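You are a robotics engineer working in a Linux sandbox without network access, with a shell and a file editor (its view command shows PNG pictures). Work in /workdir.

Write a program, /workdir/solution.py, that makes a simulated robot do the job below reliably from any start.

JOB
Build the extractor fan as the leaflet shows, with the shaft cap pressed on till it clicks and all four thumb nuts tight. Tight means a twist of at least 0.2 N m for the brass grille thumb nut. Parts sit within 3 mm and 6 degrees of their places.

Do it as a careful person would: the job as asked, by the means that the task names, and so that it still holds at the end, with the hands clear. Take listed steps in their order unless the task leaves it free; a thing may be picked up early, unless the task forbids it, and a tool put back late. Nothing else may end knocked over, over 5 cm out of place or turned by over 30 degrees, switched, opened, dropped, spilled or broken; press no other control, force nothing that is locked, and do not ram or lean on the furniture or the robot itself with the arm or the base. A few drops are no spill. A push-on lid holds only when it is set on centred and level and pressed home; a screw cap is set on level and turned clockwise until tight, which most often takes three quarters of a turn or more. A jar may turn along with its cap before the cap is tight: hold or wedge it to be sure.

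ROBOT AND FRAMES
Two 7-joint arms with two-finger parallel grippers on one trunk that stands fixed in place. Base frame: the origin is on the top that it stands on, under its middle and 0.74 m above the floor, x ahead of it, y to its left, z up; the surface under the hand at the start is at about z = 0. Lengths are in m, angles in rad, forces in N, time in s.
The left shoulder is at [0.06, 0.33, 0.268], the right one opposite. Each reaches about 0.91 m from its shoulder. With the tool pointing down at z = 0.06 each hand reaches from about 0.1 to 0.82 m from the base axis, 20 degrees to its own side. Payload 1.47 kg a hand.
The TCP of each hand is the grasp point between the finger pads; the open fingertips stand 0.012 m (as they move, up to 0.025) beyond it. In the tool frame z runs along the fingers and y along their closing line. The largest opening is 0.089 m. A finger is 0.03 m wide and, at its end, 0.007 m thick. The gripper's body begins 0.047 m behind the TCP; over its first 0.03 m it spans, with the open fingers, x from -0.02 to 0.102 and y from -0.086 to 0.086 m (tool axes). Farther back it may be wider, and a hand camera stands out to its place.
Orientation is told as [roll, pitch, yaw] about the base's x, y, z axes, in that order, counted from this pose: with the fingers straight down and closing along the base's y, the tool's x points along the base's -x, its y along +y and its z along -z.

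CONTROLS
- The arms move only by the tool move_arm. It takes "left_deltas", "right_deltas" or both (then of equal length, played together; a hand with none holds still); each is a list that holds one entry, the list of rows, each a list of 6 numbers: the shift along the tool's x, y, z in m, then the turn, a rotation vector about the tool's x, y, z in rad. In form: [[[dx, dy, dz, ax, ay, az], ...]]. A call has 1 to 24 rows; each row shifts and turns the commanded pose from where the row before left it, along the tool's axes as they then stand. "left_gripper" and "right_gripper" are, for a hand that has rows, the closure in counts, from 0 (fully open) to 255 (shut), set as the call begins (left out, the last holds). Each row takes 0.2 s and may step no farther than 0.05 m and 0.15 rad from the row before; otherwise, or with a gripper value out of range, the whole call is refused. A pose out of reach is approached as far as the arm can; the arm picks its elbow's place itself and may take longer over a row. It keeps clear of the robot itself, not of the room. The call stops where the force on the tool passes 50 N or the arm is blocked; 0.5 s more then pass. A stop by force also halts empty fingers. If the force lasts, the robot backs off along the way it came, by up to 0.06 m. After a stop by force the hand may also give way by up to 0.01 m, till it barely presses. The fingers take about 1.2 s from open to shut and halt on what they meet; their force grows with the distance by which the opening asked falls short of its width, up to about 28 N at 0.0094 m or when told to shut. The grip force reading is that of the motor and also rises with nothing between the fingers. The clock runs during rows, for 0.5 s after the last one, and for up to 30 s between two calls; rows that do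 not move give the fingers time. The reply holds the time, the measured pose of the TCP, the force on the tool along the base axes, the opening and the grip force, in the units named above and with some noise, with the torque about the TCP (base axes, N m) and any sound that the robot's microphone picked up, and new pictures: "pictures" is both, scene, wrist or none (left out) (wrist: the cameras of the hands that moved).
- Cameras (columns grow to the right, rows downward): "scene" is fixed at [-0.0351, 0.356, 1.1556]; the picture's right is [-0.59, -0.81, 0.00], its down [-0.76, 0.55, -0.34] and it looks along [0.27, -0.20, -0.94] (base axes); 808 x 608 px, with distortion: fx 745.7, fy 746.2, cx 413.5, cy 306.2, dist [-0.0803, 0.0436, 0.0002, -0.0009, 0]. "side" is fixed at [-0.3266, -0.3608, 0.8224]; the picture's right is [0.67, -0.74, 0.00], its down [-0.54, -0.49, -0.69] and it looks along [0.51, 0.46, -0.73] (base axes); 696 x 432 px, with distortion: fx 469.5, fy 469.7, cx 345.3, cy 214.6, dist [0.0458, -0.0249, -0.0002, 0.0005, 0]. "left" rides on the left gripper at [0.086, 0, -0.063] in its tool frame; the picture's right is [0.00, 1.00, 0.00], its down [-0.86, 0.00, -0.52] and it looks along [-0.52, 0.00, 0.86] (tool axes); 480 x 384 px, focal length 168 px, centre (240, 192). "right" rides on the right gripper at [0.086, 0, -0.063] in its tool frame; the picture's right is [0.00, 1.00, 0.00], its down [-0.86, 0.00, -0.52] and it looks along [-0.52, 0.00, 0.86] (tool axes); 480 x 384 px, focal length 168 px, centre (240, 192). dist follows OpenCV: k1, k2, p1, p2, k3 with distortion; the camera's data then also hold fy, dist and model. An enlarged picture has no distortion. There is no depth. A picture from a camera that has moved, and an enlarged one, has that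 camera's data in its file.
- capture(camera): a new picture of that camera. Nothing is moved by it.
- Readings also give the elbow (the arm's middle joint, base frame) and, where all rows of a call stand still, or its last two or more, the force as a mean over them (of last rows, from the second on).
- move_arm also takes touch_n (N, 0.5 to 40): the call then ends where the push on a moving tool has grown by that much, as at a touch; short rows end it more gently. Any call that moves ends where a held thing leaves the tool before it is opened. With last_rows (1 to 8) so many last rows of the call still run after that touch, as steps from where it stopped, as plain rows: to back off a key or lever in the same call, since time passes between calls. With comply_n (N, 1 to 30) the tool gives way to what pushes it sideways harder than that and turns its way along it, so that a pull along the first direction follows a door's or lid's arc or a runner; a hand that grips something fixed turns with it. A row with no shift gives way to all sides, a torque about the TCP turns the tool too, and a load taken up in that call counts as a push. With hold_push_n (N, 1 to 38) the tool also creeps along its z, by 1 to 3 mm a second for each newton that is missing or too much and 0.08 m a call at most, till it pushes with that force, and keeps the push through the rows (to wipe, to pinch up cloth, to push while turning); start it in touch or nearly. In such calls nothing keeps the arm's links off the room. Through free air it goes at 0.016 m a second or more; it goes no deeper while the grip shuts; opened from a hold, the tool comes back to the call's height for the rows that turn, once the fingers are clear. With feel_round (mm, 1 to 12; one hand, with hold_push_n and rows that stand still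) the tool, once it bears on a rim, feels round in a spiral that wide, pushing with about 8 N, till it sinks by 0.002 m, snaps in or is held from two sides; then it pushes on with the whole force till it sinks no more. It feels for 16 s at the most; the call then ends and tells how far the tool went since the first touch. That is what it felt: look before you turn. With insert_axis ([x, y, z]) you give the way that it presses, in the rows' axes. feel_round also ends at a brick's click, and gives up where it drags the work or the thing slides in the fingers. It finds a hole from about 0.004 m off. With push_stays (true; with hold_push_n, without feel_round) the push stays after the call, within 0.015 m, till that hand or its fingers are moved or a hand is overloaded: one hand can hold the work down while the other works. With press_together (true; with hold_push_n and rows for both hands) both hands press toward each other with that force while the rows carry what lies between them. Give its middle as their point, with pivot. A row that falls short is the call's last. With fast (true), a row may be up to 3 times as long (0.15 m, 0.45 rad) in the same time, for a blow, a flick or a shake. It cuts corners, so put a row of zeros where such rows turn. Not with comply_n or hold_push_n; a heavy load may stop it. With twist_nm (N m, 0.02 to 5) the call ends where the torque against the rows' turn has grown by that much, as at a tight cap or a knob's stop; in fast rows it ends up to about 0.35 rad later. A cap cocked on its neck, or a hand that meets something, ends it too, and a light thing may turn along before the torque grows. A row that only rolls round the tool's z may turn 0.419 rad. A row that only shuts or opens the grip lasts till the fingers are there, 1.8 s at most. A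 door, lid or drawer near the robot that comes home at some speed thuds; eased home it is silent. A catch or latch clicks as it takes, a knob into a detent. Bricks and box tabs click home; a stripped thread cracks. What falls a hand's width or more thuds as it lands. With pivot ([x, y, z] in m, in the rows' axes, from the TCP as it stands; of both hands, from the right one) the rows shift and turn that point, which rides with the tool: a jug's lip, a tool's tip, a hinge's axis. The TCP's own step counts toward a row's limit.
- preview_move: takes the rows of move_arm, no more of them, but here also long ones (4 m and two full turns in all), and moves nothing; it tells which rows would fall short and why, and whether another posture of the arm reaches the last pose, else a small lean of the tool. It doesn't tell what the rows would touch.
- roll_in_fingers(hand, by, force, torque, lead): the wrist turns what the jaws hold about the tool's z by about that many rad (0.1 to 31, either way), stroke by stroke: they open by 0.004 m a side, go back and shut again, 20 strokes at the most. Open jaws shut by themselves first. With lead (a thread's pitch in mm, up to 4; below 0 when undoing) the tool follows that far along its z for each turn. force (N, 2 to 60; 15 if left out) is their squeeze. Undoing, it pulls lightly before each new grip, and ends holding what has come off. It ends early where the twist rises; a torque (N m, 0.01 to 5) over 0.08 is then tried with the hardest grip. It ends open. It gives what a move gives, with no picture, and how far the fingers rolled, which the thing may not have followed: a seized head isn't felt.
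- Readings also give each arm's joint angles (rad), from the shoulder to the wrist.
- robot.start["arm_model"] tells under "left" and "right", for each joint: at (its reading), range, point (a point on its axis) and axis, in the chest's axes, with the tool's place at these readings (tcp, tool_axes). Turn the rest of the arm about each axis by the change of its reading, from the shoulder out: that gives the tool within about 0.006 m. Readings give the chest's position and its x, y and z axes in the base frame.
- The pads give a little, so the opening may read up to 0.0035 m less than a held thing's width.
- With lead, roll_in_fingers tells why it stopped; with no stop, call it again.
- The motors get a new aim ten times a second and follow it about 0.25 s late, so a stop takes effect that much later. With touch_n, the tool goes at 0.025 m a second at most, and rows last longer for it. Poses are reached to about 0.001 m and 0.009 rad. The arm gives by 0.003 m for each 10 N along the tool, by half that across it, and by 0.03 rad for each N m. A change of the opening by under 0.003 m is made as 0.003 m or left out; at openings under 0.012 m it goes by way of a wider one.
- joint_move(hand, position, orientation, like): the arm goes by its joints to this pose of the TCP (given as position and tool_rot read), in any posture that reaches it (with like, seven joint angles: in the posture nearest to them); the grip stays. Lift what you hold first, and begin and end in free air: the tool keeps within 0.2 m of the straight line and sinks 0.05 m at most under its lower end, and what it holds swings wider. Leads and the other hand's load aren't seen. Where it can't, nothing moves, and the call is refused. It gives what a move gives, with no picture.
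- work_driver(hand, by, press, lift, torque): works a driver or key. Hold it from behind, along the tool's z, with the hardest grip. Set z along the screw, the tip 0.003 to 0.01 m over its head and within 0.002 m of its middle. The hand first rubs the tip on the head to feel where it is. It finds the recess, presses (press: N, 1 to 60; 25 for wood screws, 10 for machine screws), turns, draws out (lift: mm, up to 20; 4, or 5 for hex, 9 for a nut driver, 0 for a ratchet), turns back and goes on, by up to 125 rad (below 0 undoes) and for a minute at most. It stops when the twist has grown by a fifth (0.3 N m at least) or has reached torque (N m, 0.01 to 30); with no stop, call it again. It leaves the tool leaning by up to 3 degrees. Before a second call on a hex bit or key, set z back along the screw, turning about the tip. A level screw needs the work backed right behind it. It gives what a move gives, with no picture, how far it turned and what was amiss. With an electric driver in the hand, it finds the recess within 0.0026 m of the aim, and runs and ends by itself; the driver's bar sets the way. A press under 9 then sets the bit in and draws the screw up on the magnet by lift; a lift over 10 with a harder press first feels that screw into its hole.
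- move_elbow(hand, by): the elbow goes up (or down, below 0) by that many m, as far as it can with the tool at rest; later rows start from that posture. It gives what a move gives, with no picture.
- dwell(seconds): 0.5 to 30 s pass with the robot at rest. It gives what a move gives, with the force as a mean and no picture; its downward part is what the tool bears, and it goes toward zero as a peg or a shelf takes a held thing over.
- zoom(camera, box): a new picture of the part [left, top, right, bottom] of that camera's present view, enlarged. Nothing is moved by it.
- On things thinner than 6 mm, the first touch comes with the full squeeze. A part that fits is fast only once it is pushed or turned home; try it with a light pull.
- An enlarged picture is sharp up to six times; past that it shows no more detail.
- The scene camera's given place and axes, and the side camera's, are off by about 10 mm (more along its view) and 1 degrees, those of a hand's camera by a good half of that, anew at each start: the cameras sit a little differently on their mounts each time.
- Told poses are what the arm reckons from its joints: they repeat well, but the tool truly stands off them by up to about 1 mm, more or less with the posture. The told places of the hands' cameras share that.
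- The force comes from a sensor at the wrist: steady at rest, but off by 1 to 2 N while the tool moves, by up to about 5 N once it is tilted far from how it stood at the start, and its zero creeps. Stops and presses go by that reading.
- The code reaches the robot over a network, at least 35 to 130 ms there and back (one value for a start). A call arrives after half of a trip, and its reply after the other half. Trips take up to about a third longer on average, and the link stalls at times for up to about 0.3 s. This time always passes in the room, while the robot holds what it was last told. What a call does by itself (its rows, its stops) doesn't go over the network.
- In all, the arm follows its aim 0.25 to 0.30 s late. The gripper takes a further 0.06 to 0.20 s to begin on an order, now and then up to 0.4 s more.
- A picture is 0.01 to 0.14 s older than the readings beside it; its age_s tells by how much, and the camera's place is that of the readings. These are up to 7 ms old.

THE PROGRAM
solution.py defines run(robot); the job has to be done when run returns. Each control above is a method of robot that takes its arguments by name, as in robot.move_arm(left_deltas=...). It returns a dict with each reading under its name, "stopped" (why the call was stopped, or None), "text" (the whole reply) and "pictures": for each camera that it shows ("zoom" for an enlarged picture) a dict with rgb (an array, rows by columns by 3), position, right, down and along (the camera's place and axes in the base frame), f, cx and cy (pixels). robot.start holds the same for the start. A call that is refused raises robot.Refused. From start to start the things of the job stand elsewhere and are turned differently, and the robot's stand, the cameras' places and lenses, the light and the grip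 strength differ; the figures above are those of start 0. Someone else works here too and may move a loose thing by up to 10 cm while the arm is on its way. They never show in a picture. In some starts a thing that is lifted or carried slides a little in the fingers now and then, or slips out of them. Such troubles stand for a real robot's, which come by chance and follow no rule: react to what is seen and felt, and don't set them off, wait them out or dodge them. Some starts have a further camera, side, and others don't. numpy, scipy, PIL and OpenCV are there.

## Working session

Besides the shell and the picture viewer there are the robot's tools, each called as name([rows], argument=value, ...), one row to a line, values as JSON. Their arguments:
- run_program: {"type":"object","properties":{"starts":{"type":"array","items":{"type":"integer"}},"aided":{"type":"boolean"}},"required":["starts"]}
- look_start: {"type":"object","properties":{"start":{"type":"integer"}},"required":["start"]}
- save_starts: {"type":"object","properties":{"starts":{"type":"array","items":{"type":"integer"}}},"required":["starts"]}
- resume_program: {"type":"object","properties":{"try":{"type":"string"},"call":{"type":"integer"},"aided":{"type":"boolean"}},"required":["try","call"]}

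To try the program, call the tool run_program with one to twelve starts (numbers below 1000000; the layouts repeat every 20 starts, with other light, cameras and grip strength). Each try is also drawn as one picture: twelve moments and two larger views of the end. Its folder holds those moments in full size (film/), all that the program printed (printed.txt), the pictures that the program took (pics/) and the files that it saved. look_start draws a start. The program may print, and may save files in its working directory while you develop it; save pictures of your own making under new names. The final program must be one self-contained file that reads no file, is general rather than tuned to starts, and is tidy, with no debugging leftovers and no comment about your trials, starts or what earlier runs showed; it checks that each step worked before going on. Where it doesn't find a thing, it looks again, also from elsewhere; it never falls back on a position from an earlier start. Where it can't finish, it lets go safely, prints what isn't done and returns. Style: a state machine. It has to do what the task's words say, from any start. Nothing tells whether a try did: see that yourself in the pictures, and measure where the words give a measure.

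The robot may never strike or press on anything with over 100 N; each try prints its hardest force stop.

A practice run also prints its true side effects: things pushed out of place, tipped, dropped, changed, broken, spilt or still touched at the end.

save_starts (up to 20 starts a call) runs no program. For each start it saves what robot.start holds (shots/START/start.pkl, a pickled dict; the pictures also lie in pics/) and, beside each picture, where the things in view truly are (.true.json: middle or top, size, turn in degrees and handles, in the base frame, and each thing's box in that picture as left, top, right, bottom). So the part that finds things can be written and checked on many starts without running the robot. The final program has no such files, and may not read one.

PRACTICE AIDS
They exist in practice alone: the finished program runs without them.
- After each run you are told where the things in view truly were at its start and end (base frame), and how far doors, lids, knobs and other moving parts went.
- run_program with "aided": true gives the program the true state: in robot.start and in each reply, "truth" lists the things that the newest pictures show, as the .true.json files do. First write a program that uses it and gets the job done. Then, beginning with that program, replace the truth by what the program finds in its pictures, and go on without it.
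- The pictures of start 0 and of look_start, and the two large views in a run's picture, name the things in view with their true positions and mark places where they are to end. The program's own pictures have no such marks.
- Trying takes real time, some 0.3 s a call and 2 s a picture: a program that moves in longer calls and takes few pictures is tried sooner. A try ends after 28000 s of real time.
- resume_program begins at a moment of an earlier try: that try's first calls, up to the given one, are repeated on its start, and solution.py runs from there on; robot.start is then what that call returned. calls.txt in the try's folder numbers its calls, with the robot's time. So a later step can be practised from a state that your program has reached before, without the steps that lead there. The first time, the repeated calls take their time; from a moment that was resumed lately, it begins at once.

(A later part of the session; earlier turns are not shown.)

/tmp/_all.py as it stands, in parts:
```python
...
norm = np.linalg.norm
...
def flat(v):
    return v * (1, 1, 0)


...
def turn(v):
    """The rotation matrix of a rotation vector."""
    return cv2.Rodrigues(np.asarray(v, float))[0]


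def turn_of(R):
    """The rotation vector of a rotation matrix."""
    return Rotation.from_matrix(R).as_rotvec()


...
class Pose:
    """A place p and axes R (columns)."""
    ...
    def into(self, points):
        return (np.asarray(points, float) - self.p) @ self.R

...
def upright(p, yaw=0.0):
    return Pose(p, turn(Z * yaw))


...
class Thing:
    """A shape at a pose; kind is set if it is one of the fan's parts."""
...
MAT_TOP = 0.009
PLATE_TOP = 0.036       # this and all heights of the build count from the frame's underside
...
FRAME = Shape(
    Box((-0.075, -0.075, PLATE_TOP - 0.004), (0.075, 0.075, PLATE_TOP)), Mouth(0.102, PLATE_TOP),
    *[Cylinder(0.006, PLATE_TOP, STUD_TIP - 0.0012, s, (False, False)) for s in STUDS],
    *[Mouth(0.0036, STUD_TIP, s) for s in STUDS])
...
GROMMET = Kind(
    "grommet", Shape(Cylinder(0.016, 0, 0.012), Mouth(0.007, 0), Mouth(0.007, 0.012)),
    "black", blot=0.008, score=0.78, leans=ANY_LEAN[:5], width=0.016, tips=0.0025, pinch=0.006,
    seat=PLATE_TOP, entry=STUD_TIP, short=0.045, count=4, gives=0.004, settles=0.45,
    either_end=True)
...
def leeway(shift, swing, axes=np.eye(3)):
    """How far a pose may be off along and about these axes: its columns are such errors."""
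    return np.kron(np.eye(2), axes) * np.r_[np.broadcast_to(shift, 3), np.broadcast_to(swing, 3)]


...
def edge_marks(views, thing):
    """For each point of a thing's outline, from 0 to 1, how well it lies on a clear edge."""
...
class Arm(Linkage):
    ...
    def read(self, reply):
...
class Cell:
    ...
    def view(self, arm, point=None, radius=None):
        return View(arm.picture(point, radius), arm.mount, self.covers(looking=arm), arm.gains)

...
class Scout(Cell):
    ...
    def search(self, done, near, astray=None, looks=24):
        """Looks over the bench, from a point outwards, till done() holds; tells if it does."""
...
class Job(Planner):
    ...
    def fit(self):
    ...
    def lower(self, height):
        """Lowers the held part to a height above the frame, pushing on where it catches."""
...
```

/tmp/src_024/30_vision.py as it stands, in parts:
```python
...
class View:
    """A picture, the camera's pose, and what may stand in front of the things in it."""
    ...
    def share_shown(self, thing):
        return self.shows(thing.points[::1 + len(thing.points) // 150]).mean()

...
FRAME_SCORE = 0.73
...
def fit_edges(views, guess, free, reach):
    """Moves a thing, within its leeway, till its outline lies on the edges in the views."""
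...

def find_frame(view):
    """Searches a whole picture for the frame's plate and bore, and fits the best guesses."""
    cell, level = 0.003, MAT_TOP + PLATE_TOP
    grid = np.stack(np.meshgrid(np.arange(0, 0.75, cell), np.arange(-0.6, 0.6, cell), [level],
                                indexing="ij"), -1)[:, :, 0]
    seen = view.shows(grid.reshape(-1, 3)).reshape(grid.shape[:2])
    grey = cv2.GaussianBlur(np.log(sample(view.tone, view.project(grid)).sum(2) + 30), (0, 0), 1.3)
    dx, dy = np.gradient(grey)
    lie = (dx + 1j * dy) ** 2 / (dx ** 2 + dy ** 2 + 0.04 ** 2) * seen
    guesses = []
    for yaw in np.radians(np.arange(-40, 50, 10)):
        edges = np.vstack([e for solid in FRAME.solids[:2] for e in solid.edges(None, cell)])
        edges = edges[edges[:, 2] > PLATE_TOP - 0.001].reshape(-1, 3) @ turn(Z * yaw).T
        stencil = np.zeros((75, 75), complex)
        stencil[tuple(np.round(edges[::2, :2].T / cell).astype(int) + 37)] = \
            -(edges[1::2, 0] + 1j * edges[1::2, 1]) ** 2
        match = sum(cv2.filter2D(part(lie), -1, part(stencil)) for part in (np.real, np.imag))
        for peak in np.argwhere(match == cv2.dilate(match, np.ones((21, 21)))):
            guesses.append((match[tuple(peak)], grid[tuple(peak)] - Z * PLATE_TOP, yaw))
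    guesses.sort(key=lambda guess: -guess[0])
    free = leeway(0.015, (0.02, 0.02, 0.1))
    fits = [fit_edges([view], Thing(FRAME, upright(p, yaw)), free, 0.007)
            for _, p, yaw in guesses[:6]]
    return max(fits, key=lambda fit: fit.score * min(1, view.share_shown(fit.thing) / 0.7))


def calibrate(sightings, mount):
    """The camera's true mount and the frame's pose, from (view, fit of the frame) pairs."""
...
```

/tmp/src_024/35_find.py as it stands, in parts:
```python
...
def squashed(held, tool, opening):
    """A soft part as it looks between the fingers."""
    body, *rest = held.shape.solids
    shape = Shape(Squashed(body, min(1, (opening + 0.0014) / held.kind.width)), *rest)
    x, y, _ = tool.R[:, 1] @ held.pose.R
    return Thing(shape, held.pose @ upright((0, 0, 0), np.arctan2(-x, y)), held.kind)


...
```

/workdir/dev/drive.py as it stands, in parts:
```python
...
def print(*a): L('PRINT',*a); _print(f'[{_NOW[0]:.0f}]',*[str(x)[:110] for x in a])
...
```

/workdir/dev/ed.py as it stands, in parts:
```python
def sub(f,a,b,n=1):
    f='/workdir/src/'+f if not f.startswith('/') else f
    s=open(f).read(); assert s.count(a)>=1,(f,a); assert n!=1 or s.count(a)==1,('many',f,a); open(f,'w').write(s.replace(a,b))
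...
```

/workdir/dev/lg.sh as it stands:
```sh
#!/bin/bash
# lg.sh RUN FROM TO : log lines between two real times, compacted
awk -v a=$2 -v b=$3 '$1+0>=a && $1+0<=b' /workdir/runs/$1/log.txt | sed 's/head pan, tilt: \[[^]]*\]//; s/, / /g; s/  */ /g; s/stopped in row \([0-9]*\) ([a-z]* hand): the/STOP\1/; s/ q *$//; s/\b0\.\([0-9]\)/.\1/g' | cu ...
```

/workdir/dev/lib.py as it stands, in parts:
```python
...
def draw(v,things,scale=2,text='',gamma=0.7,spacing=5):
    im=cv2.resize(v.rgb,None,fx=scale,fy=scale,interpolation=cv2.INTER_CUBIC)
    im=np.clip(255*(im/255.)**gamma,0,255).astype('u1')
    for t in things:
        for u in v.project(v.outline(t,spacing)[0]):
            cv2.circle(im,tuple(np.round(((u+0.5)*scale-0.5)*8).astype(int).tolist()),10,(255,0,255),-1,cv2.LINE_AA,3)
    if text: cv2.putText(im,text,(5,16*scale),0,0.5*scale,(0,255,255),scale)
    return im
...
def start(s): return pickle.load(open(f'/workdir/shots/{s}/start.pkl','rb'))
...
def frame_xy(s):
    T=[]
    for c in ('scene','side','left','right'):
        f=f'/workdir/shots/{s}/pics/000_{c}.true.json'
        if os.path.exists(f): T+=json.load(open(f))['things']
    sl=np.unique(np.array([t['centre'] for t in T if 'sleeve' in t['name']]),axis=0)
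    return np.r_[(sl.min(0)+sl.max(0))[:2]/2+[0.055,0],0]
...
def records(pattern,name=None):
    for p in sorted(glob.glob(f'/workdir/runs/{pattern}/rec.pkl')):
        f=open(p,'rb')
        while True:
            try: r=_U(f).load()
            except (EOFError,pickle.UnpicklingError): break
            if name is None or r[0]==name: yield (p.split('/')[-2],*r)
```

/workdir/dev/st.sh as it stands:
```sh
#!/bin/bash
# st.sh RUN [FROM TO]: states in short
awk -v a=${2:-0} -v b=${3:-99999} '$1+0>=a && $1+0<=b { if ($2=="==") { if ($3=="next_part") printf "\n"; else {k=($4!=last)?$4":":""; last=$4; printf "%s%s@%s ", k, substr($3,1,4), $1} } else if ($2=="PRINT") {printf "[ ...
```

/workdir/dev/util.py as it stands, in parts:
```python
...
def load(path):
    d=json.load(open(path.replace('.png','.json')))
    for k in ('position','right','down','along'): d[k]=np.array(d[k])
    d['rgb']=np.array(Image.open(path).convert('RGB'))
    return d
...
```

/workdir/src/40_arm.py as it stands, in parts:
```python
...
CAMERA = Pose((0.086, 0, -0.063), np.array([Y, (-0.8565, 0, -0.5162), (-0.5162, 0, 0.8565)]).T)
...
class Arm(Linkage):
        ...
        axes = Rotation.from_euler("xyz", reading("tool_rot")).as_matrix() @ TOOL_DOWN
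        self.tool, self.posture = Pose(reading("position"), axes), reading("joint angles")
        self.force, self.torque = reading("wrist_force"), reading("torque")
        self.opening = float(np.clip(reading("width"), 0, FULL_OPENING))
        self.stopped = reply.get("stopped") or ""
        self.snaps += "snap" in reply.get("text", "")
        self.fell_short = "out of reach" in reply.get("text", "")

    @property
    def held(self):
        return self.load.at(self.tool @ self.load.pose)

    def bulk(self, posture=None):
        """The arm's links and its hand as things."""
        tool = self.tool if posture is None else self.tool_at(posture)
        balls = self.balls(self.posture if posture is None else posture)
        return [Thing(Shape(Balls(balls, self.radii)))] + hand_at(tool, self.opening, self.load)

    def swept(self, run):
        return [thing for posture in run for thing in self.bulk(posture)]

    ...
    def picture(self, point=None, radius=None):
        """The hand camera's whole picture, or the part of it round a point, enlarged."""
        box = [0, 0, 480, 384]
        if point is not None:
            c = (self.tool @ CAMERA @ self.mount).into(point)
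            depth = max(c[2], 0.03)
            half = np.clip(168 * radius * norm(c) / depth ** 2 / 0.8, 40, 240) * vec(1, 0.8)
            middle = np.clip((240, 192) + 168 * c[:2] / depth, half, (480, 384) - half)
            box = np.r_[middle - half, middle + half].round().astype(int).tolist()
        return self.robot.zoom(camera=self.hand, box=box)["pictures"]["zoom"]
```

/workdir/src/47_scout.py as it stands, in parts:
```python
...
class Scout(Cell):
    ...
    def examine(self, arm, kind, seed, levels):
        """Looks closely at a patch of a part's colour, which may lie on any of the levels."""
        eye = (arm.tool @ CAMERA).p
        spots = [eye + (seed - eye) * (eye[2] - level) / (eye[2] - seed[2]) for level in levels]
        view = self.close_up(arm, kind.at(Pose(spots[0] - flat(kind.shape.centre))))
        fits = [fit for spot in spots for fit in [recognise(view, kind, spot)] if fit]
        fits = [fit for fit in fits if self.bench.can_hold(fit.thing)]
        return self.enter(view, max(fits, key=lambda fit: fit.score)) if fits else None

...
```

```bash
cd /workdir; dev/st.sh 027_start2006 0 9000 2400 | head -8
```

```text
None:set_@0 
flap:find@391 appr@395 grip@399 fit@413 chec@434 
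grommet:find@435 appr@440 grip@444 fit@456 chec@510 
find@512 appr@515 grip@526 fit@539 chec@585 
find@586 appr@588 grip@597 fit@610 chec@1000 [CHECK: the grommet is not in its place] reco@1009 find@1011 appr@1096 grip@1098 set_@1108 find@1126 appr@1174 grip@1182 fit@1193 chec@1272 
find@1273 appr@1304 find@1318 appr@1609 find@1619 appr@2181 find@2186 appr@2205 find@2210 drag@2249 find@2250 appr@2282 find@2284 drag@2315 find@2316 drag@2409 find@2410 drag@2442 find@2443 appr@2459 find@2462 drag@2499 find@2500 [FIND: there is no way to take the grommet] reco@2535 find@2562 drag@2841 find@2842 [FIND: there is no way to take the grommet] reco@2937 find@2949 [FIND: there is no way to take the grommet] reco@3026 find@3044 [FIND: there is no way to take the grommet] reco@3092 find@3102 appr@3205 find@3217 appr@3392 grip@3417 fit@3441 chec@3495 
motor:find@3496 appr@3499 grip@3504 fit@3520 chec@3553 
impeller:find@3554 appr@3557 grip@3559 fit@3572 chec@3660 pres@3662 chec@3777 
```

```bash
cd /workdir; cat > /tmp/t7.py <<'E'
exec(open('dev/lib.py').read())
import re
fs=sorted(glob.glob('runs/027_start2011/pics/*_zoom.png'),key=lambda f:int(re.search(r'(\d+)_zoom',f).group(1)))
ims=[]
for f in fs[:13]:
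    d=json.load(open(f[:-4]+'.json')); d['rgb']=np.array(Image.open(f).convert('RGB'))
    v=View(d); fit=find_frame(v)
    print(f[-12:],d['position'],round(fit.score,2),fit.thing.pose.p,round(fit.thing.pose.tilt,3),d['rgb'].shape,d['rgb'].mean((0,1)))
    ims.append(cv2.resize(draw(v,[fit.thing],1,gamma=1),(480,384)))
ims=[ims[i] for i in (0,1,7,8,9,10)]
cv2.imwrite('v/a.png',np.vstack([np.hstack(ims[:3]),np.hstack(ims[3:])])[:,:,::-1])
print(FRAME_SCORE)
E
python3 /tmp/t7.py; sed -n 1,102p src/30_vision.py
```

```text
002_zoom.png [0.2221, 0.0153, 0.282] 0.9 [0.2793 0.0111 0.0162] 0.012 (384, 480, 3) [129.6088 131.5648 130.6232]
004_zoom.png [0.2551, -0.0423, 0.332] 0.88 [0.279  0.0098 0.0164] 0.011 (384, 480, 3) [116.2823 122.6546 124.6697]
007_zoom.png [0.3209, -0.0414, 0.2825] 0.87 [0.2802 0.0089 0.0163] 0.01 (384, 480, 3) [126.5709 129.5901 130.738 ]
010_zoom.png [0.3542, 0.0155, 0.3323] 0.92 [0.2812 0.0092 0.0163] 0.011 (384, 480, 3) [115.5042 120.3084 121.535 ]
012_zoom.png [0.3214, 0.0726, 0.2825] 0.91 [0.2814 0.0109 0.0164] 0.011 (384, 480, 3) [113.9375 119.2935 118.8982]
015_zoom.png [0.2552, 0.0726, 0.3318] 0.91 [0.281  0.0113 0.0164] 0.012 (384, 480, 3) [121.2083 126.8463 128.2612]
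016_zoom.png [0.2553, 0.0729, 0.3318] 0.88 [0.2808 0.0116 0.0166] 0.01 (384, 480, 3) [132.1146 127.9123 121.8795]
020_zoom.png [0.2477, -0.0458, 0.3325] 0.61 [ 0.2787 -0.0014  0.0268] 0.046 (384, 480, 3) [111.2768 120.6343 124.6891]
022_zoom.png [0.3134, -0.0469, 0.2825] 0.54 [0.2933 0.01   0.0135] 0.014 (384, 480, 3) [112.1635 119.0147 122.5798]
025_zoom.png [0.3463, 0.0104, 0.3333] 0.91 [0.2921 0.0142 0.0282] 0.001 (384, 480, 3) [116.3398 125.4259 129.169 ]
027_zoom.png [0.3141, 0.0683, 0.2825] 0.5 [0.2842 0.0187 0.0217] 0.028 (384, 480, 3) [110.8039 119.0394 121.4474]
030_zoom.png [0.2474, 0.0677, 0.3335] 0.49 [0.2737 0.0153 0.0216] 0.027 (384, 480, 3) [116.4867 127.1792 131.1562]
032_zoom.png [0.2144, 0.011, 0.2821] 0.55 [0.2748 0.0029 0.018 ] 0.003 (384, 480, 3) [110.0781 114.6985 116.9814]
0.73
# ---------------------------------------------------------------- pictures

class View:
    """A picture, the camera's pose, and what may stand in front of the things in it."""

    def __init__(self, picture, mount=Pose(), covers=(), gains=1.0):
        self.rgb = np.ascontiguousarray(picture["rgb"], np.uint8)
        axes = np.array([picture[k] for k in ("right", "down", "along")], float).T
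        self.told = Pose(picture["position"], axes)
        self.camera = self.told @ mount
        self.f = vec(picture["f"], picture.get("fy", picture["f"]))
        self.centre = vec(picture["cx"], picture["cy"]) - 0.5
        self.dist = picture.get("dist")
        self.size = vec(self.rgb.shape[1], self.rgb.shape[0])
        self.covers = list(covers)
        self.tone = cv2.GaussianBlur((self.rgb * gains).astype(np.float32), (0, 0), 0.8)

    def without(self, uncover):
        """The same view, less the covers for which uncover holds."""
        view = copy.copy(self)
        view.covers = [cover for cover in self.covers if not uncover(cover)]
        return view

    def project(self, points):
        c = self.camera.into(points)
        xy = c[..., :2] / np.maximum(c[..., 2:], 1e-4)
        if self.dist is not None:
            r2 = np.minimum((xy ** 2).sum(-1, keepdims=True), 2.5)
            xy = xy * (1 + self.dist[0] * r2 + self.dist[1] * r2 ** 2)
        return xy * self.f + self.centre

    def rays(self, uv):
        """The directions through pixels of a picture without distortion."""
        xy = (np.asarray(uv, float) - self.centre) / self.f
        return unit(np.insert(xy, 2, 1, axis=-1) @ self.camera.R.T)

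    def on_level(self, uv, z):
        ray = self.rays(uv)
        return self.camera.p + ray * (z - self.camera.p[2]) / np.minimum(ray[..., 2:], -1e-3)

    def pixel(self, point):
        """The size of a pixel at that point, in m."""
        return max(self.camera.into(point)[2], 0.02) / self.f[0]

    def shows(self, points, margin=3):
        uv = self.project(points)
        seen = ((uv > margin) & (uv < self.size - 1 - margin)).all(-1)
        for cover in self.covers:
            seen[seen] = ~cover.hides(self.camera.p, points[seen], 0.0007)
        return seen

    def share_shown(self, thing):
        return self.shows(thing.points[::1 + len(thing.points) // 150]).mean()

    def outline(self, thing, spacing=5, whole=False):
        """The edge points of a thing that should show, and their tangents (base frame)."""
        eye = thing.pose.into(self.camera.p)
        edges = thing.shape.edges(eye, spacing * self.pixel(thing.middle))
        towards = unit(eye - edges[:, :3])
        keep = ~thing.shape.hides(eye, edges[:, :3] + 0.0006 * towards, -0.0001)
        keep &= np.abs((towards * edges[:, 3:]).sum(1)) < 0.97
        points, tangents = thing.pose.out(edges[keep, :3]), edges[keep, 3:] @ thing.pose.R.T
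        seen = slice(None) if whole else self.shows(points)
        return points[seen], tangents[seen]

    def find_edges(self, points, tangents, reach):
        """Looks across the outline for the likeliest edge within reach of each point.

        Gives the direction of each search, how far along it the edge lies, and its clearness.
        """
        uv = self.project(points)
        along = unit(self.project(points + 1e-4 * tangents) - uv)
        across = along[:, ::-1] * (1, -1)
        slant = np.stack([((self.project(points + 1e-4 * d) - uv) * across).sum(1) / 1e-4
                          for d in (X, Y, Z)], 1)
        reach = max(reach / self.pixel(points.mean(0)), 2.0)
        step = max(0.5, reach / 14)
        offsets = np.arange(-reach - 2 * step, reach + 2.5 * step, step)
        at = uv[:, None] + across[:, None] * offsets[:, None]
        tone = sum(sample(self.tone, at + k * along[:, None]) for k in (-1.5, 0, 1.5)) / 3
        level = tone.mean((1, 2))[:, None] + 20
        slope = norm(np.gradient(tone, axis=1), axis=2) / level / min(step, 1.5)
        a, b, c = slope[:, :-2], slope[:, 1:-1], slope[:, 2:]
        clearness = np.where((b >= a) & (b > c), b ** 2 / (b ** 2 + 0.04 ** 2), 0)
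        i, k = np.arange(len(uv)), (clearness * np.exp(-(offsets[1:-1] / reach) ** 2)).argmax(1)
        fine = 0.5 * (a - c)[i, k] / np.minimum((a - 2 * b + c)[i, k], -1e-9)
        found = offsets[k + 1] + step * np.clip(fine, -1, 1)
        return unit(slant), found / norm(slant, axis=1), clearness[i, k]


def sample(image, uv):
    uv = np.clip(uv, -10, 4000).astype(np.float32)
    return cv2.remap(image, uv[..., 0], uv[..., 1], cv2.INTER_LINEAR,
                     borderMode=cv2.BORDER_REPLICATE)


# ---------------------------------------------------------------- fitting shapes to pictures

Fit = namedtuple("Fit", "thing score spread")
FRAME_SCORE = 0.73
```

View /workdir/v/a.png

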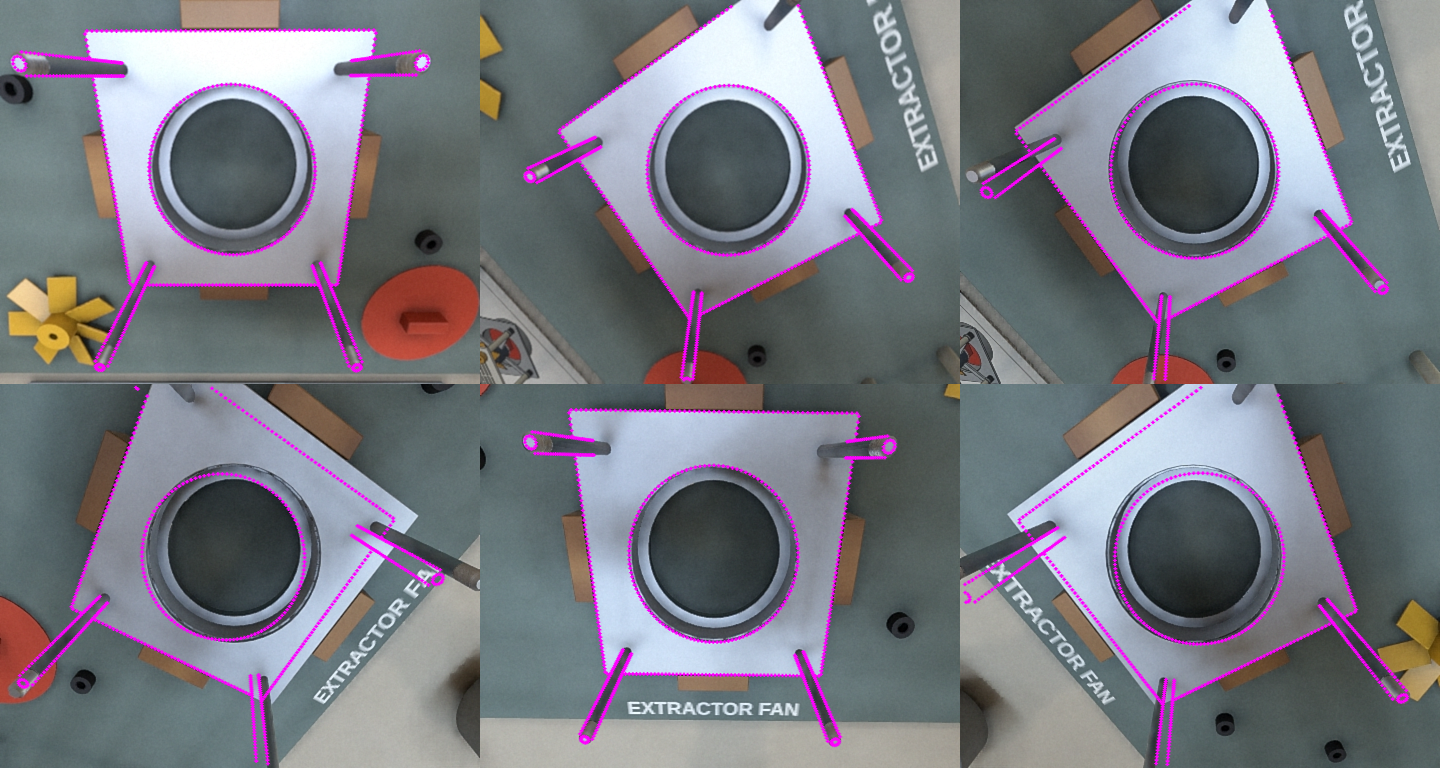

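```bash
cd /workdir; cat > /tmp/e3.py <<'E'
exec(open('/workdir/dev/ed.py').read())
sub('30_vision.py','''def find_frame(view):
    """Searches a whole picture for the frame's plate and bore, and fits the best guesses."""
    cell, level = 0.003, MAT_TOP + PLATE_TOP
''','''def find_frame(view):
    """Searches a whole picture for the frame; to a camera that is off it seems higher or lower."""
    def merit(fit):
        return fit.score * min(1, view.share_shown(fit.thing) / 0.7)

    fits = []
    for error in (0, 0.014, -0.014, 0.028, -0.028):
        fits += frames_at(view, MAT_TOP + PLATE_TOP + error)
        if max(map(merit, fits)) > FRAME_SCORE + 0.1:
            break
    return max(fits, key=merit)


def frames_at(view, level):
    """Fits the frame where something like its plate and bore shows at a level."""
    cell = 0.003
''')
sub('30_vision.py','''    fits = [fit_edges([view], Thing(FRAME, upright(p, yaw)), free, 0.007)
            for _, p, yaw in guesses[:6]]
    return max(fits, key=lambda fit: fit.score * min(1, view.share_shown(fit.thing) / 0.7))
''','''    return [fit_edges([view], Thing(FRAME, upright(p, yaw)), free, 0.007)
            for _, p, yaw in guesses[:6]]
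''')
sub('47_scout.py','''        eye = (arm.tool @ CAMERA).p
        spots''','''        eye = arm.camera.p
        spots''')
sub('40_arm.py','''    def bulk(self, posture=None):''','''    @property
    def camera(self):
        return self.tool @ CAMERA @ self.mount

    def bulk(self, posture=None):''')
sub('40_arm.py','c = (self.tool @ CAMERA @ self.mount).into(point)','c = self.camera.into(point)')
E
python3 /tmp/e3.py; cat > /tmp/t7.py <<'E'
exec(open('dev/lib.py').read())
import re
fs=sorted(glob.glob('runs/027_start2011/pics/*_zoom.png'),key=lambda f:int(re.search(r'(\d+)_zoom',f).group(1)))
rng=np.random.default_rng(0)
for sel,name in ((fs[:6],'left'),(fs[7:13],'right')):
  for err in ([0]*6,[0,0,.012,0,0,0],[.01,-.01,-.03,.02,-.02,.02],[-.012,.01,.0,-.03,.03,-.03]):
    m=Pose(err[:3],turn(err[3:])); S=[]; t0=time.time()
    for f in sel:
        d=json.load(open(f[:-4]+'.json')); d['rgb']=np.array(Image.open(f).convert('RGB'))
        v=View(d,m); S.append((v,find_frame(v)))
    mount,frame,miss=calibrate([s for s in S if s[1].score>FRAME_SCORE],m)
    print(name,[round(s[1].score,2) for s in S],(mount.p*1000).round(1),turn_of(mount.R),frame.p,round(miss,2),round(time.time()-t0,1))
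for s in range(0,20,1):
    st=start(s); o=[]
    for n,p in st['pictures'].items():
        v=View(p); f=find_frame(v)
        if f.score>FRAME_SCORE and v.share_shown(f.thing)>0.5: o.append(f'{n[:2]}{norm(flat(f.thing.pose.p)-frame_xy(s))*1000:.0f}')
    print(s,' '.join(o),end=' | ')
E
python3 /tmp/t7.py 2>&1 | sed 's/np.float64//g'
```

```text
left [(0.9), (0.88), (0.87), (0.92), (0.91), (0.91)] [ 1.3 -0.7  7.5] [ 0.0079 -0.0065 -0.004 ] [0.2803 0.0102 0.009 ] 0.28 2.5
left [(0.9), (0.88), (0.87), (0.92), (0.91), (0.91)] [ 1.3 -0.7  7.5] [ 0.0079 -0.0065 -0.0039] [0.2803 0.0102 0.009 ] 0.28 2.4
left [(0.9), (0.88), (0.87), (0.92), (0.91), (0.91)] [ 3.1 -0.6  7.6] [ 0.0082 -0.0207  0.0197] [0.2802 0.0105 0.009 ] 0.41 4.9
left [(0.9), (0.88), (0.87), (0.92), (0.91), (0.91)] [-1.2 -0.8  7.5] [ 0.0074  0.0145 -0.0387] [0.2805 0.0099 0.009 ] 0.44 4.6
right [(0.92), (0.92), (0.91), (0.89), (0.9), (0.91)] [ 3.8  0.5 22.5] [0.0017 0.0003 0.0011] [0.2806 0.0103 0.009 ] 0.35 4.6
right [(0.92), (0.92), (0.91), (0.89), (0.9), (0.91)] [ 3.8  0.5 22.5] [0.0017 0.0003 0.0011] [0.2806 0.0103 0.009 ] 0.32 2.6
right [(0.92), (0.92), (0.91), (0.64), (0.9), (0.91)] [ 5.2  0.7 22.6] [ 0.0018 -0.014   0.0248] [0.2806 0.0103 0.009 ] 0.57 10.3
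right [(0.92), (0.92), (0.91), (0.89), (0.9), (0.91)] [ 1.5  0.3 22.4] [ 0.0014  0.0217 -0.0342] [0.2806 0.0103 0.009 ] 0.46 8.9
0 sc7 ri8 le2 si7 | 1 sc23 ri1 le10 si12 | 2 sc6 ri4 le7 | 3 sc25 si2 | 4 sc9 ri4 le4 si9 | 5 sc2 ri2 le7 si2 | 6 sc10 le8 si15 | 7 sc26 ri6 le8 | 8 sc9 ri6 le12 | 9 sc5 | 10 sc12 le3 si10 | 11 sc16 ri13 | 12 sc8 ri7 le6 si10 | 13 sc9 ri1 si7 | 14 sc21 ri3 le13 si12 | 15 sc13 ri8 le8 si21 | 16 sc7 ri11 le9 si17 | 17 sc16 ri7 le4 si20 | 18 sc8 ri5 le10 si12 | 19 sc29 ri8 le7 si14 | 
```

```bash
cd /workdir; dev/lg.sh 027_start2006 586 1275 150 | grep -v "fit_held" | awk '!/ mo [lr] / || NR<22' | head -100
```

```text
 586 fit see_on_fan grommet[.2209 .0525 .0435] t0.01 y-1.57 s0.94 moved [-.9 .5 -1.4] no truth
 586 fit fit_from thing[.2793 .1101 .009 ] t0.00 y-.01 s0.87 moved [-.1 -.4 0. ] 
 586 fit fit_from thing[.2793 .1101 .009 ] t0.00 y-.01 s0.87 moved [-.3 .5 0. ] 
 586 see_on_fan left (grommet[.2218 .0521 .045 ] t0.00 y-1.57) -> grommet[.2209 .0525 .0435] t0.01 y-1.57
 586 == next_part grommet t=259.6 call=229
 586 == find grommet t=259.6 call=229
 588 #230 262.2 jo l [.33 -.0934 .1362] [.0 .0 -1.314] F [.1 .3 -.1] T .0 w .0279 q [1.0 .2 -.0 2.1 .0 .9 2.8]
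 588 pick left grommet[ .3295 -.0931 .009 ] t0.00 y-.00 pitch .0 pinch [ 0. 0. 21.5] True
 588 == approach grommet t=262.2 call=230
 597 refit left grommet[ .3295 -.0931 .009 ] t0.00 y-.00 -> grommet[ .3296 -.0925 .009 ] t0.00 y0.00
 597 pick left grommet[ .3296 -.0925 .009 ] t0.00 y0.00 pitch .0 pinch [ 0. 0. 21.5] True
 597 == grip grommet t=262.2 call=235
 598 #236 267.2 mo l [.3295 -.0925 .1376] [.002 .0 -1.306] F [.1 .4 -.4] T -.01 w .0279
 601 #237 270.8 mo l [.3294 -.0926 .0606] [.0 .0 -1.306] F [.4 .1 -.2] T .0 w .0279
 601 fit grip grommet[ .3297 -.093 .0092] t0.01 y0.00 s0.89 moved [ .1 -.4 .2] no truth
 603 #239 272.6 mo l [.3288 -.0921 .0367] [-.007 -.004 -1.314] F [.2 -.1 -.1] T .0 w .0279
 603 touch left P[ .3297 -.0928 .0367] -> .0000
 607 #240 274.0 mo l [.3296 -.0929 .037] [-.007 -.004 -1.314] F [.1 -.1 .3] T -.01 w .0115
 610 #241 275.7 mo l [.3287 -.0915 .2089] [-.007 -.004 -1.314] F [.2 .1 -.7] T .0 w .0115
 610 in hand True [-.4 .2 0. ] [ .6 .7 75.6] no truth
 610 == fit grommet t=275.7 call=242
 613 #243 277.7 jo l [.2221 .1194 .2094] [.002 -.012 -1.571] F [.4 .1 -.2] T .0 w .0115 q [.9 -.7 .0 2.7 .0 1.2 2.5]
 614 in hand True [-0. -.2 0. ] [-.1 -.3 -.9] no truth
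 615 fit fit_from thing[.2798 .1098 .0091] t0.00 y-.01 s0.88 moved [ .5 -.4 .1] 
 615 fit fit_from thing[.2798 .1098 .0091] t0.00 y-.01 s0.88 moved [.2 .1 .1] 
 618 in hand True [ 8.5 1.4 -7.1] [ .8 13.4 1. ] no truth
 618 fit fit_from thing[.2799 .1097 .0085] t0.00 y-.01 s0.86 moved [ 0. -0. -.5] 
 618 fit fit_from thing[.2799 .1097 .0085] t0.00 y-.01 s0.86 moved [ .2 .1 -.5] 
 622 touch left P[.2207 .1652 .1806] -> .0000
 626 touch left P[.2207 .1652 .1766] -> .0024
 631 touch left P[.2207 .1652 .1736] -> .0051
 636 touch left P[.2215 .1643 .1596] -> .0176
 683 push left .1692 10 -> .1689
 688 touch left P[.2206 .1639 .1596] -> .0084
 728 push left .1599 10 -> .1591
 732 touch left P[.221 .1635 .1596] -> .0000
 733 in hand True [-7. -1.1 5.7] [ -.7 -13.7 4.3] no truth
 742 touch left P[.2209 .1635 .1145] -> .0433
 812 push left .1498 10 -> .1492
 820 touch left P[.2196 .1646 .1145] -> .0284
 919 push left .1349 10 -> .1344
 926 touch left P[.219 .1651 .1145] -> .0175
 989 push left .1240 10 -> .1292
 1000 == check grommet t=361.3 call=313
 1000 fit see_on_fan grommet[.2221 .168 .0457] t0.00 y-1.66 s0.24 moved [-.2 -.2 1.2] no truth
 1000 see_on_fan left (grommet[.2223 .1682 .0445] t0.00 y-1.66) -> None
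 1003 #315 364.3 jo l [.4583 .1846 .4775] [.068 -.058 -1.225] F [.0 .0 .0] T .0 w .0275 q [.3 -.1 .0 1.5 .0 1.7 2.3]
 1005 #316 367.0 jo r [.4296 -.3092 .2596] [-.005 .01 -.452] F [.1 .0 -.1] T .0 w .0888 q [.1 -.3 -.0 2.3 -.0 1.2 -2.6]
 1007 #317 369.3 jo r [.222 .1687 .1808] [-.002 -.002 .002] F [.1 -.2 .0] T -.01 w .0888 q [1.3 .2 -.0 1.9 .0 1.0 -1.9]
 1007 fit see_on_fan grommet[.2229 .1688 .0441] t0.01 y-1.66 s0.48 moved [ .6 .7 -.4] no truth
 1007 see_on_fan right (grommet[.2223 .1682 .0445] t0.00 y-1.66) -> None
 1009 #319 371.5 jo r [.2228 .1683 .1812] [.002 .0 1.047] F [.6 .5 .2] T .0 w .0888 q [1.2 .2 .0 1.9 -.0 1.0 -2.9]
 1009 fit see_on_fan grommet[.2223 .1689 .0449] t0.01 y-1.66 s0.44 moved [0. .7 .4] no truth
 1009 see_on_fan right (grommet[.2223 .1682 .0445] t0.00 y-1.66) -> None
 1009 !! Setback('the grommet is not in its place')
 1009 PRINT CHECK: the grommet is not in its place
 1009 == recover grommet t=371.5 call=320
 1011 == find grommet t=374.1 call=322
 1013 #323 376.8 jo r [.4725 -.127 .6516] [.211 -.764 .159] F [.1 -.4 -.1] T .04 w .0888 q [.5 -.3 -.0 1.5 -.0 1.2 -2.9]
 1016 #324 379.3 jo r [.458 -.4745 .4772] [.019 -.091 -.565] F [.1 .0 .0] T .0 w .0888 q [-.4 -.2 .0 1.5 .0 1.7 -2.9]
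 1017 #325 381.6 jo l [.2244 .2095 .259] [.005 .002 -1.047] F [.2 .0 -.1] T -.01 w .0275 q [.6 -1.0 .0 2.7 .0 1.5 2.7]
 1050 #334 400.7 jo l [.2744 .11 .2592] [.003 .002 -1.047] F [.1 .3 .3] T -.01 w .0275 q [.7 -.6 .1 2.5 .0 1.2 2.9]
 1075 #340 416.4 jo l [.4577 .4771 .4774] [.026 -.087 .073] F [.2 .3 .1] T -.01 w .0275 q [-.3 -.1 -.0 1.5 -.0 1.7 2.9]
 1089 #342 427.4 jo l [.0147 .5777 .647] [.024 -.089 1.473] F [.0 .4 -.2] T .0 w .0275 q [-1.7 -.1 -.0 .8 -.0 2.4 2.9]
 1092 #343 430.1 jo r [.2807 -.0347 .2589] [-.004 .007 .393] F [.1 -.2 .0] T -.01 w .0279 q [.9 -.4 .0 2.3 .0 1.2 -2.6]
 1093 #344 431.5 jo r [.1934 .054 .2221] [.307 .272 .263] F [.1 .0 -.1] T .0 w .0279 q [1.0 -.2 .0 2.3 .5 1.0 -2.6]
 1094 #345 432.8 jo r [.134 .118 .1965] [.469 .578 .054] F [.3 .0 -.2] T .02 w .0279 q [1.1 -.1 .0 2.4 1.0 .9 -2.6]
 1095 #346 434.2 jo r [.1044 .1532 .1566] [.375 .838 -.367] F [.4 .0 -.1] T .03 w .0279 q [1.2 .0 .1 2.4 1.4 .7 -2.5]
 1096 #347 435.5 jo r [.093 .1513 .0913] [-.004 .9 -1.054] F [.0 .2 .0] T .0 w .0279 q [1.3 .1 .1 2.5 1.9 .6 -2.5]
 1096 pick right grommet[.0477 .2293 0. ] t0.00 y-.00 pitch .9 pinch [-11. 0. 24.] False
 1096 == approach grommet t=435.5 call=347
 1097 refit right grommet[.0477 .2293 0. ] t0.00 y-.00 -> grommet[.0478 .229 0. ] t0.00 y-.00
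 1098 pick right grommet[.0478 .229 0. ] t0.00 y-.00 pitch .9 pinch [-11. 0. 24.] False
 1098 == grip grommet t=435.5 call=349
 1102 fit grip grommet[.0478 .2287 .0002] t0.01 y-.00 s0.98 moved [ .1 -.3 .2] no truth
 1103 touch right P[.0539 .2182 .0296] -> .0000
 1108 in hand True [.3 0. 0. ] [-46.5 .2 38.1] no truth
 1108 == set_down grommet t=445.9 call=356
 1111 #357 448.1 jo r [.1392 .1329 .2485] [.131 .913 -.654] F [.0 .4 -.3] T .03 w .0111 q [1.0 -.2 .1 2.4 1.2 1.0 -2.1]
 1114 #358 449.5 jo r [.1753 -.0263 .2601] [-.004 .892 -.526] F [.1 .6 -.3] T .06 w .0111 q [.7 -.3 -.0 2.5 .8 1.5 -2.2]
 1115 #359 450.6 jo r [.1754 -.0267 .1591] [-.002 .892 -.524] F [.4 .6 -.4] T .08 w .0111 q [.7 -.2 -.0 2.6 .9 1.3 -2.4]
 1120 touch right P[ .175 -.0263 .0395] 3 -> .0000
 1126 == find grommet t=456.9 call=363
 1127 #364 458.4 jo r [.1647 -.0385 .217] [-.176 .415 -.54] F [.3 .0 -.4] T .0 w .0283 q [.9 -.4 .0 2.5 .4 1.3 -1.9]
 1128 #365 459.7 jo r [.1743 -.0149 .2586] [.004 -.003 -.52] F [.1 -.2 -.2] T .0 w .0279 q [1.2 -.5 .0 2.4 .0 1.2 -1.4]
 1137 recognise grommet [.2098 .1479 .074 ] grommet[.22 .1578 .0458] t0.01 y0.00 s0.92 no truth
 1174 #376 486.5 jo r [.1641 -.0187 .1366] [-.007 -.005 -.784] F [.3 -.2 -.1] T .0 w .0283 q [1.2 -.3 .0 2.7 .0 .8 -1.1]
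 1174 pick right grommet[ .1642 -.0198 .0098] t0.01 y-.53 pitch .0 pinch [-0. -0. 21.5] True
 1174 == approach grommet t=486.5 call=376
 1182 refit right grommet[ .1642 -.0198 .0098] t0.01 y-.53 -> grommet[ .1633 -.0201 .009 ] t0.00 y-.53
 1182 pick right grommet[ .1633 -.0201 .009 ] t0.00 y-.53 pitch .0 pinch [ 0. 0. 21.5] True
 1182 == grip grommet t=486.5 call=384
 1186 fit grip grommet[ .1634 -.0201 .0093] t0.01 y-.53 s0.90 moved [.1 .1 .3] no truth
 1187 touch right P[ .1632 -.0198 .0368] -> .0000
 1193 in hand True [-.5 -.3 0. ] [ .1 .7 14.7] no truth
 1193 == fit grommet t=500.0 call=391
 1196 #392 501.8 jo r [.2651 .1432 .2075] [.002 -.012 -.538] F [1.0 -.6 .2] T .0 w .0115 q [1.2 .2 -.0 1.9 -.0 1.1 -1.4]
 1197 in hand True [ .9 -0. 0. ] [.1 0. .8] no truth
 1197 fit fit_from thing[.2792 .1103 .0088] t0.00 y-.01 s0.92 moved [-.7 .5 -.2] 
 1197 fit fit_from thing[.2792 .1103 .0088] t0.00 y-.01 s0.92 moved [-.5 .6 -.2] 
```

```bash
cd /workdir; dev/lg.sh 027_start2006 1197 3500 150 | grep "==\|see_on\|pick\|refit\|recogn\|PRINT\|touch\|push" | grep -v "== find\|== rec" | cut -c1-125 | head -90
```

```text
 1202 touch right P[.2222 .1691 .1866] -> .0000
 1204 touch right P[.2222 .1691 .1826] -> .0000
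 1205 touch right P[.2222 .1691 .1796] -> .0000
 1207 touch right P[.2224 .1695 .1656] -> .0120
 1228 push right .1696 10 -> .1695
 1231 touch right P[.223 .1687 .1656] -> .0000
 1236 touch right P[.223 .1686 .1165] -> .0477
 1260 push right .1562 10 -> .1558
 1267 touch right P[.223 .1689 .1165] -> .0000
 1272 == check grommet t=530.6 call=419
 1272 fit see_on_fan grommet[.2218 .1684 .0454] t0.03 y-.53 s0.78 moved [-0. -.2 .2] no truth
 1273 see_on_fan right (grommet[.2219 .1687 .0453] t0.00 y-.53) -> grommet[.2218 .1684 .0454] t0.03 y-.53
 1273 == next_part grommet t=530.6 call=421
 1304 pick right grommet[.2203 .1583 .045 ] t0.00 y0.00 pitch .15 pinch [-6. 0. 24.] True
 1304 == approach grommet t=551.5 call=423
 1318 recognise grommet [.2225 .1617 .045 ] None 
 1318 refit right grommet[.2203 .1583 .045 ] t0.00 y0.00 -> None
 1459 recognise grommet [.19 .0822 .045 ] grommet[.1907 .0754 .0597] t1.46 y-.61 s0.79 no truth
 1459 recognise grommet [.1884 .0787 .074 ] grommet[.1889 .0732 .0751] t1.46 y1.14 s0.79 no truth
 1562 recognise grommet [.2144 .1575 .045 ] grommet[.2199 .1572 .0451] t0.01 y-.00 s0.79 no truth
 1609 pick left grommet[.2197 .1571 .045 ] t0.00 y-.00 pitch .15 pinch [-6. 0. 24.] True
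 1609 == approach grommet t=746.1 call=506
 1619 recognise grommet [.2219 .1607 .045 ] None 
 1619 refit left grommet[.2197 .1571 .045 ] t0.00 y-.00 -> None
 1746 recognise grommet [.1884 .0786 .074 ] grommet[.1886 .0727 .0777] t1.46 y1.13 s0.79 no truth
 1948 recognise grommet [.3981 .0871 .138 ] grommet[.4017 .0923 .126 ] t1.16 y0.16 s0.83 no truth
 2165 recognise grommet [ .4672 -.2746 .0045] grommet[ .4664 -.2802 .0259] t1.58 y-.02 s0.86 no truth
 2181 pick right grommet[ .4667 -.2682 .0259] t1.57 y-.02 pitch .3 pinch [-11. -0. 24.] True
 2181 == approach grommet t=1108.2 call=689
 2182 recognise grommet [ .4667 -.2825 .0179] None 
 2182 refit right grommet[ .4667 -.2682 .0259] t1.57 y-.02 -> None
 2186 recognise grommet [ .4667 -.2824 .0179] None 
 2186 refit right grommet[ .4667 -.2682 .0259] t1.57 y-.02 -> None
 2195 recognise grommet [ .4701 -.2728 .0045] grommet[ .4736 -.2788 .0256] t1.58 y3.13 s0.79 no truth
 2199 recognise grommet [ .4419 -.2746 .0045] grommet[ .4383 -.2679 .0231] t1.60 y-.01 s0.82 no truth
 2205 pick right grommet[ .4382 -.2799 .0228] t1.55 y-.01 pitch .3 pinch [-11. 0. 24.] True
 2205 == approach grommet t=1125.5 call=704
 2206 recognise grommet [ .4385 -.2819 .0148] None 
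 2206 refit right grommet[ .4382 -.2799 .0228] t1.55 y-.01 -> None
 2210 recognise grommet [ .4385 -.2818 .0148] None 
 2210 refit right grommet[ .4382 -.2799 .0228] t1.55 y-.01 -> None
 2219 recognise grommet [ .4665 -.275 .0045] grommet[ .467 -.2802 .0237] t1.59 y-.02 s0.83 no truth
 2249 == drag grommet t=1153.5 call=720
 2250 recognise grommet [ .4648 -.2716 .0155] None 
 2250 refit right grommet[ .4672 -.2682 .0235] t1.55 y-.02 -> None
 2258 recognise grommet [ .4561 -.2757 .0045] grommet[ .4677 -.2773 .0268] t1.72 y-.02 s0.83 no truth
 2282 pick right grommet[ .468 -.2654 .025 ] t1.42 y-.02 pitch .75 pinch [-11. -0. 21.5] False
 2282 == approach grommet t=1175.0 call=733
 2284 recognise grommet [ .4688 -.2517 .0171] None 
 2284 refit right grommet[ .468 -.2654 .025 ] t1.42 y-.02 -> None
 2294 recognise grommet [ .4326 -.2744 .0045] grommet[ .4482 -.2678 .0194] t1.59 y-.01 s0.82 no truth
 2315 == drag grommet t=1196.7 call=746
 2316 recognise grommet [ .4508 -.2715 .0112] None 
 2316 refit right grommet[ .448 -.2798 .0192] t1.55 y-.01 -> None
 2355 recognise grommet [ .4533 -.2753 .0045] grommet[ .4646 -.2794 .0113] t1.61 y0.00 s0.84 no truth
 2409 == drag grommet t=1254.3 call=773
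 2410 recognise grommet [ .4629 -.2695 .0083] None 
 2410 refit right grommet[ .4627 -.267 .0162] t1.53 y0.00 -> None
 2421 recognise grommet [ .4656 -.2741 .0045] grommet[ .4681 -.28 .0223] t1.59 y-.01 s0.83 no truth
 2442 == drag grommet t=1274.1 call=784
 2443 recognise grommet [ .4647 -.2737 .0141] grommet[ .477 -.2811 .0395] t1.58 y-.01 s0.86 no truth
 2443 refit right grommet[ .4682 -.268 .0221] t1.55 y-.01 -> grommet[ .4771 -.2691 .0393] t1.56 y-.01
 2459 pick right grommet[ .4771 -.2691 .0393] t1.56 y-.01 pitch .3 pinch [-11. -0. 21.5] True
 2459 == approach grommet t=1288.2 call=790
 2460 recognise grommet [ .4796 -.2839 .0313] None 
 2460 refit right grommet[ .4771 -.2691 .0393] t1.56 y-.01 -> None
 2462 recognise grommet [ .4795 -.2838 .0313] None 
 2462 refit right grommet[ .4771 -.2691 .0393] t1.56 y-.01 -> None
 2475 recognise grommet [ .4637 -.2749 .0045] grommet[ .4635 -.2799 .0164] t1.54 y-.02 s0.85 no truth
 2499 == drag grommet t=1316.9 call=805
 2500 recognise grommet [ .4659 -.2765 .0084] grommet[ .453 -.289 -.0195] t1.85 y0.12 s0.84 no truth
 2500 refit right grommet[ .4635 -.2799 .0164] t1.54 y-.02 -> grommet[ .4494 -.2715 -.0036] t1.29 y0.12
 2535 PRINT FIND: there is no way to take the grommet
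 2665 recognise grommet [.268 .006 .074] grommet[ .276 -.0054 .0722] t0.86 y0.00 s0.79 no truth
 2666 recognise grommet [ .3208 -.0466 .138 ] grommet[ .3348 -.069 .1495] t0.87 y-.01 s0.80 no truth
 2688 recognise grommet [ .4224 -.2795 .0045] grommet[ .421 -.2642 .0092] t0.95 y-.01 s0.80 no truth
 2722 recognise grommet [ .4196 -.2744 .0045] grommet[ .4298 -.2811 .03 ] t1.50 y-.01 s0.82 no truth
 2724 recognise grommet [ .4596 -.2744 .0045] grommet[ .4447 -.2691 .0289] t1.64 y-.01 s0.84 no truth
 2824 recognise grommet [ .4753 -.2735 .0045] grommet[ .4707 -.2686 .0245] t1.68 y-.00 s0.89 no truth
 2841 == drag grommet t=1525.6 call=913
 2842 recognise grommet [ .4679 -.277 .0153] None 
 2842 refit right grommet[ .4707 -.2805 .0233] t1.47 y-.00 -> None
 2861 recognise grommet [ .4626 -.2747 .0045] grommet[ .4711 -.2723 -.0139] t1.39 y-.01 s0.87 no truth
 2910 recognise grommet [.2258 .0447 .022 ] grommet[.2414 .0279 .0284] t0.79 y-.22 s0.80 no truth
 2937 PRINT FIND: there is no way to take the grommet
 2963 recognise grommet [.2259 .0448 .022 ] grommet[.2383 .0323 .025 ] t0.79 y-.22 s0.82 no truth
 2964 recognise grommet [.2478 .0287 .045 ] grommet[.2572 .0182 .0497] t0.94 y-.01 s0.80 no truth
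 2966 recognise grommet [ .3362 -.0365 .138 ] grommet[ .3462 -.0539 .1461] t0.94 y-.01 s0.80 no truth
 2969 recognise grommet [.3507 .1695 .022 ] grommet[.3717 .1449 .0312] t1.12 y0.14 s0.82 no truth
 3026 PRINT FIND: there is no way to take the grommet
```

```bash
cd /workdir; cat > /tmp/t8.py <<'E'
exec(open('dev/lib.py').read())
rs=[r for r in records('027_start2006','fit_held') if r[2][1].kind is GROMMET]
ims=[]
for i,r in enumerate(rs):
    v,held,tool,op=r[2]
    if r[3] and norm(r[3].middle-held.middle)>0.004:
        print(i,tool.p,tool.into(r[3].middle)-tool.into(held.middle))
        h=squashed(held,tool,op)
        f0=fit_edges([v],h,leeway((0.0008, 0.0003, 0.0001), (0.01, 0.03, 0.04), tool.R),0.002); print(f0.score, edge_marks([v],squashed(r[3],tool,op)).mean())
        ims+=[draw(v,[],1,gamma=.5),draw(v,[f0.thing],1,gamma=.5),draw(v,[squashed(r[3],tool,op)],1,gamma=.5)]
cv2.imwrite('v/a.png',np.vstack([np.hstack(ims[i:i+3]) for i in range(0,len(ims),3)])[:,:,::-1])
E
python3 /tmp/t8.py; sed -n '/^def squashed/,/^def fit_held/p' src/35_find.py; sed -n '/^class Squashed/,/^class /p' src/*.py | head -50
```

```text
10 [0.2218 0.1686 0.2078] [ 0.0071  0.0014 -0.0069]
0.6981567729109528 0.7282880544417565
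11 [0.2209 0.1635 0.1591] [-0.0056 -0.0012  0.0056]
0.6795433780796359 0.84520794176928
def squashed(held, tool, opening):
    """A soft part as it looks between the fingers."""
    body, *rest = held.shape.solids
    shape = Shape(Squashed(body, min(1, (opening + 0.0014) / held.kind.width)), *rest)
    x, y, _ = tool.R[:, 1] @ held.pose.R
    return Thing(shape, held.pose @ upright((0, 0, 0), np.arctan2(-x, y)), held.kind)


def fit_held(view, held, tool, opening):
class Squashed:
    """A solid that is narrowed along its y."""

    def __init__(self, solid, share):
        self.solid, self.scale = solid, vec(1, share, 1)
        self.points = solid.points * self.scale

    def edges(self, eye, step):
        return [np.hstack([e[:, :3] * self.scale, unit(e[:, 3:] * self.scale)])
                for e in self.solid.edges(eye / self.scale, step)]

    def hides(self, eye, points, grow):
        return self.solid.hides(eye / self.scale, points / self.scale, grow)

    def distance(self, points):
        return self.solid.distance(points / self.scale)


class Balls:
```

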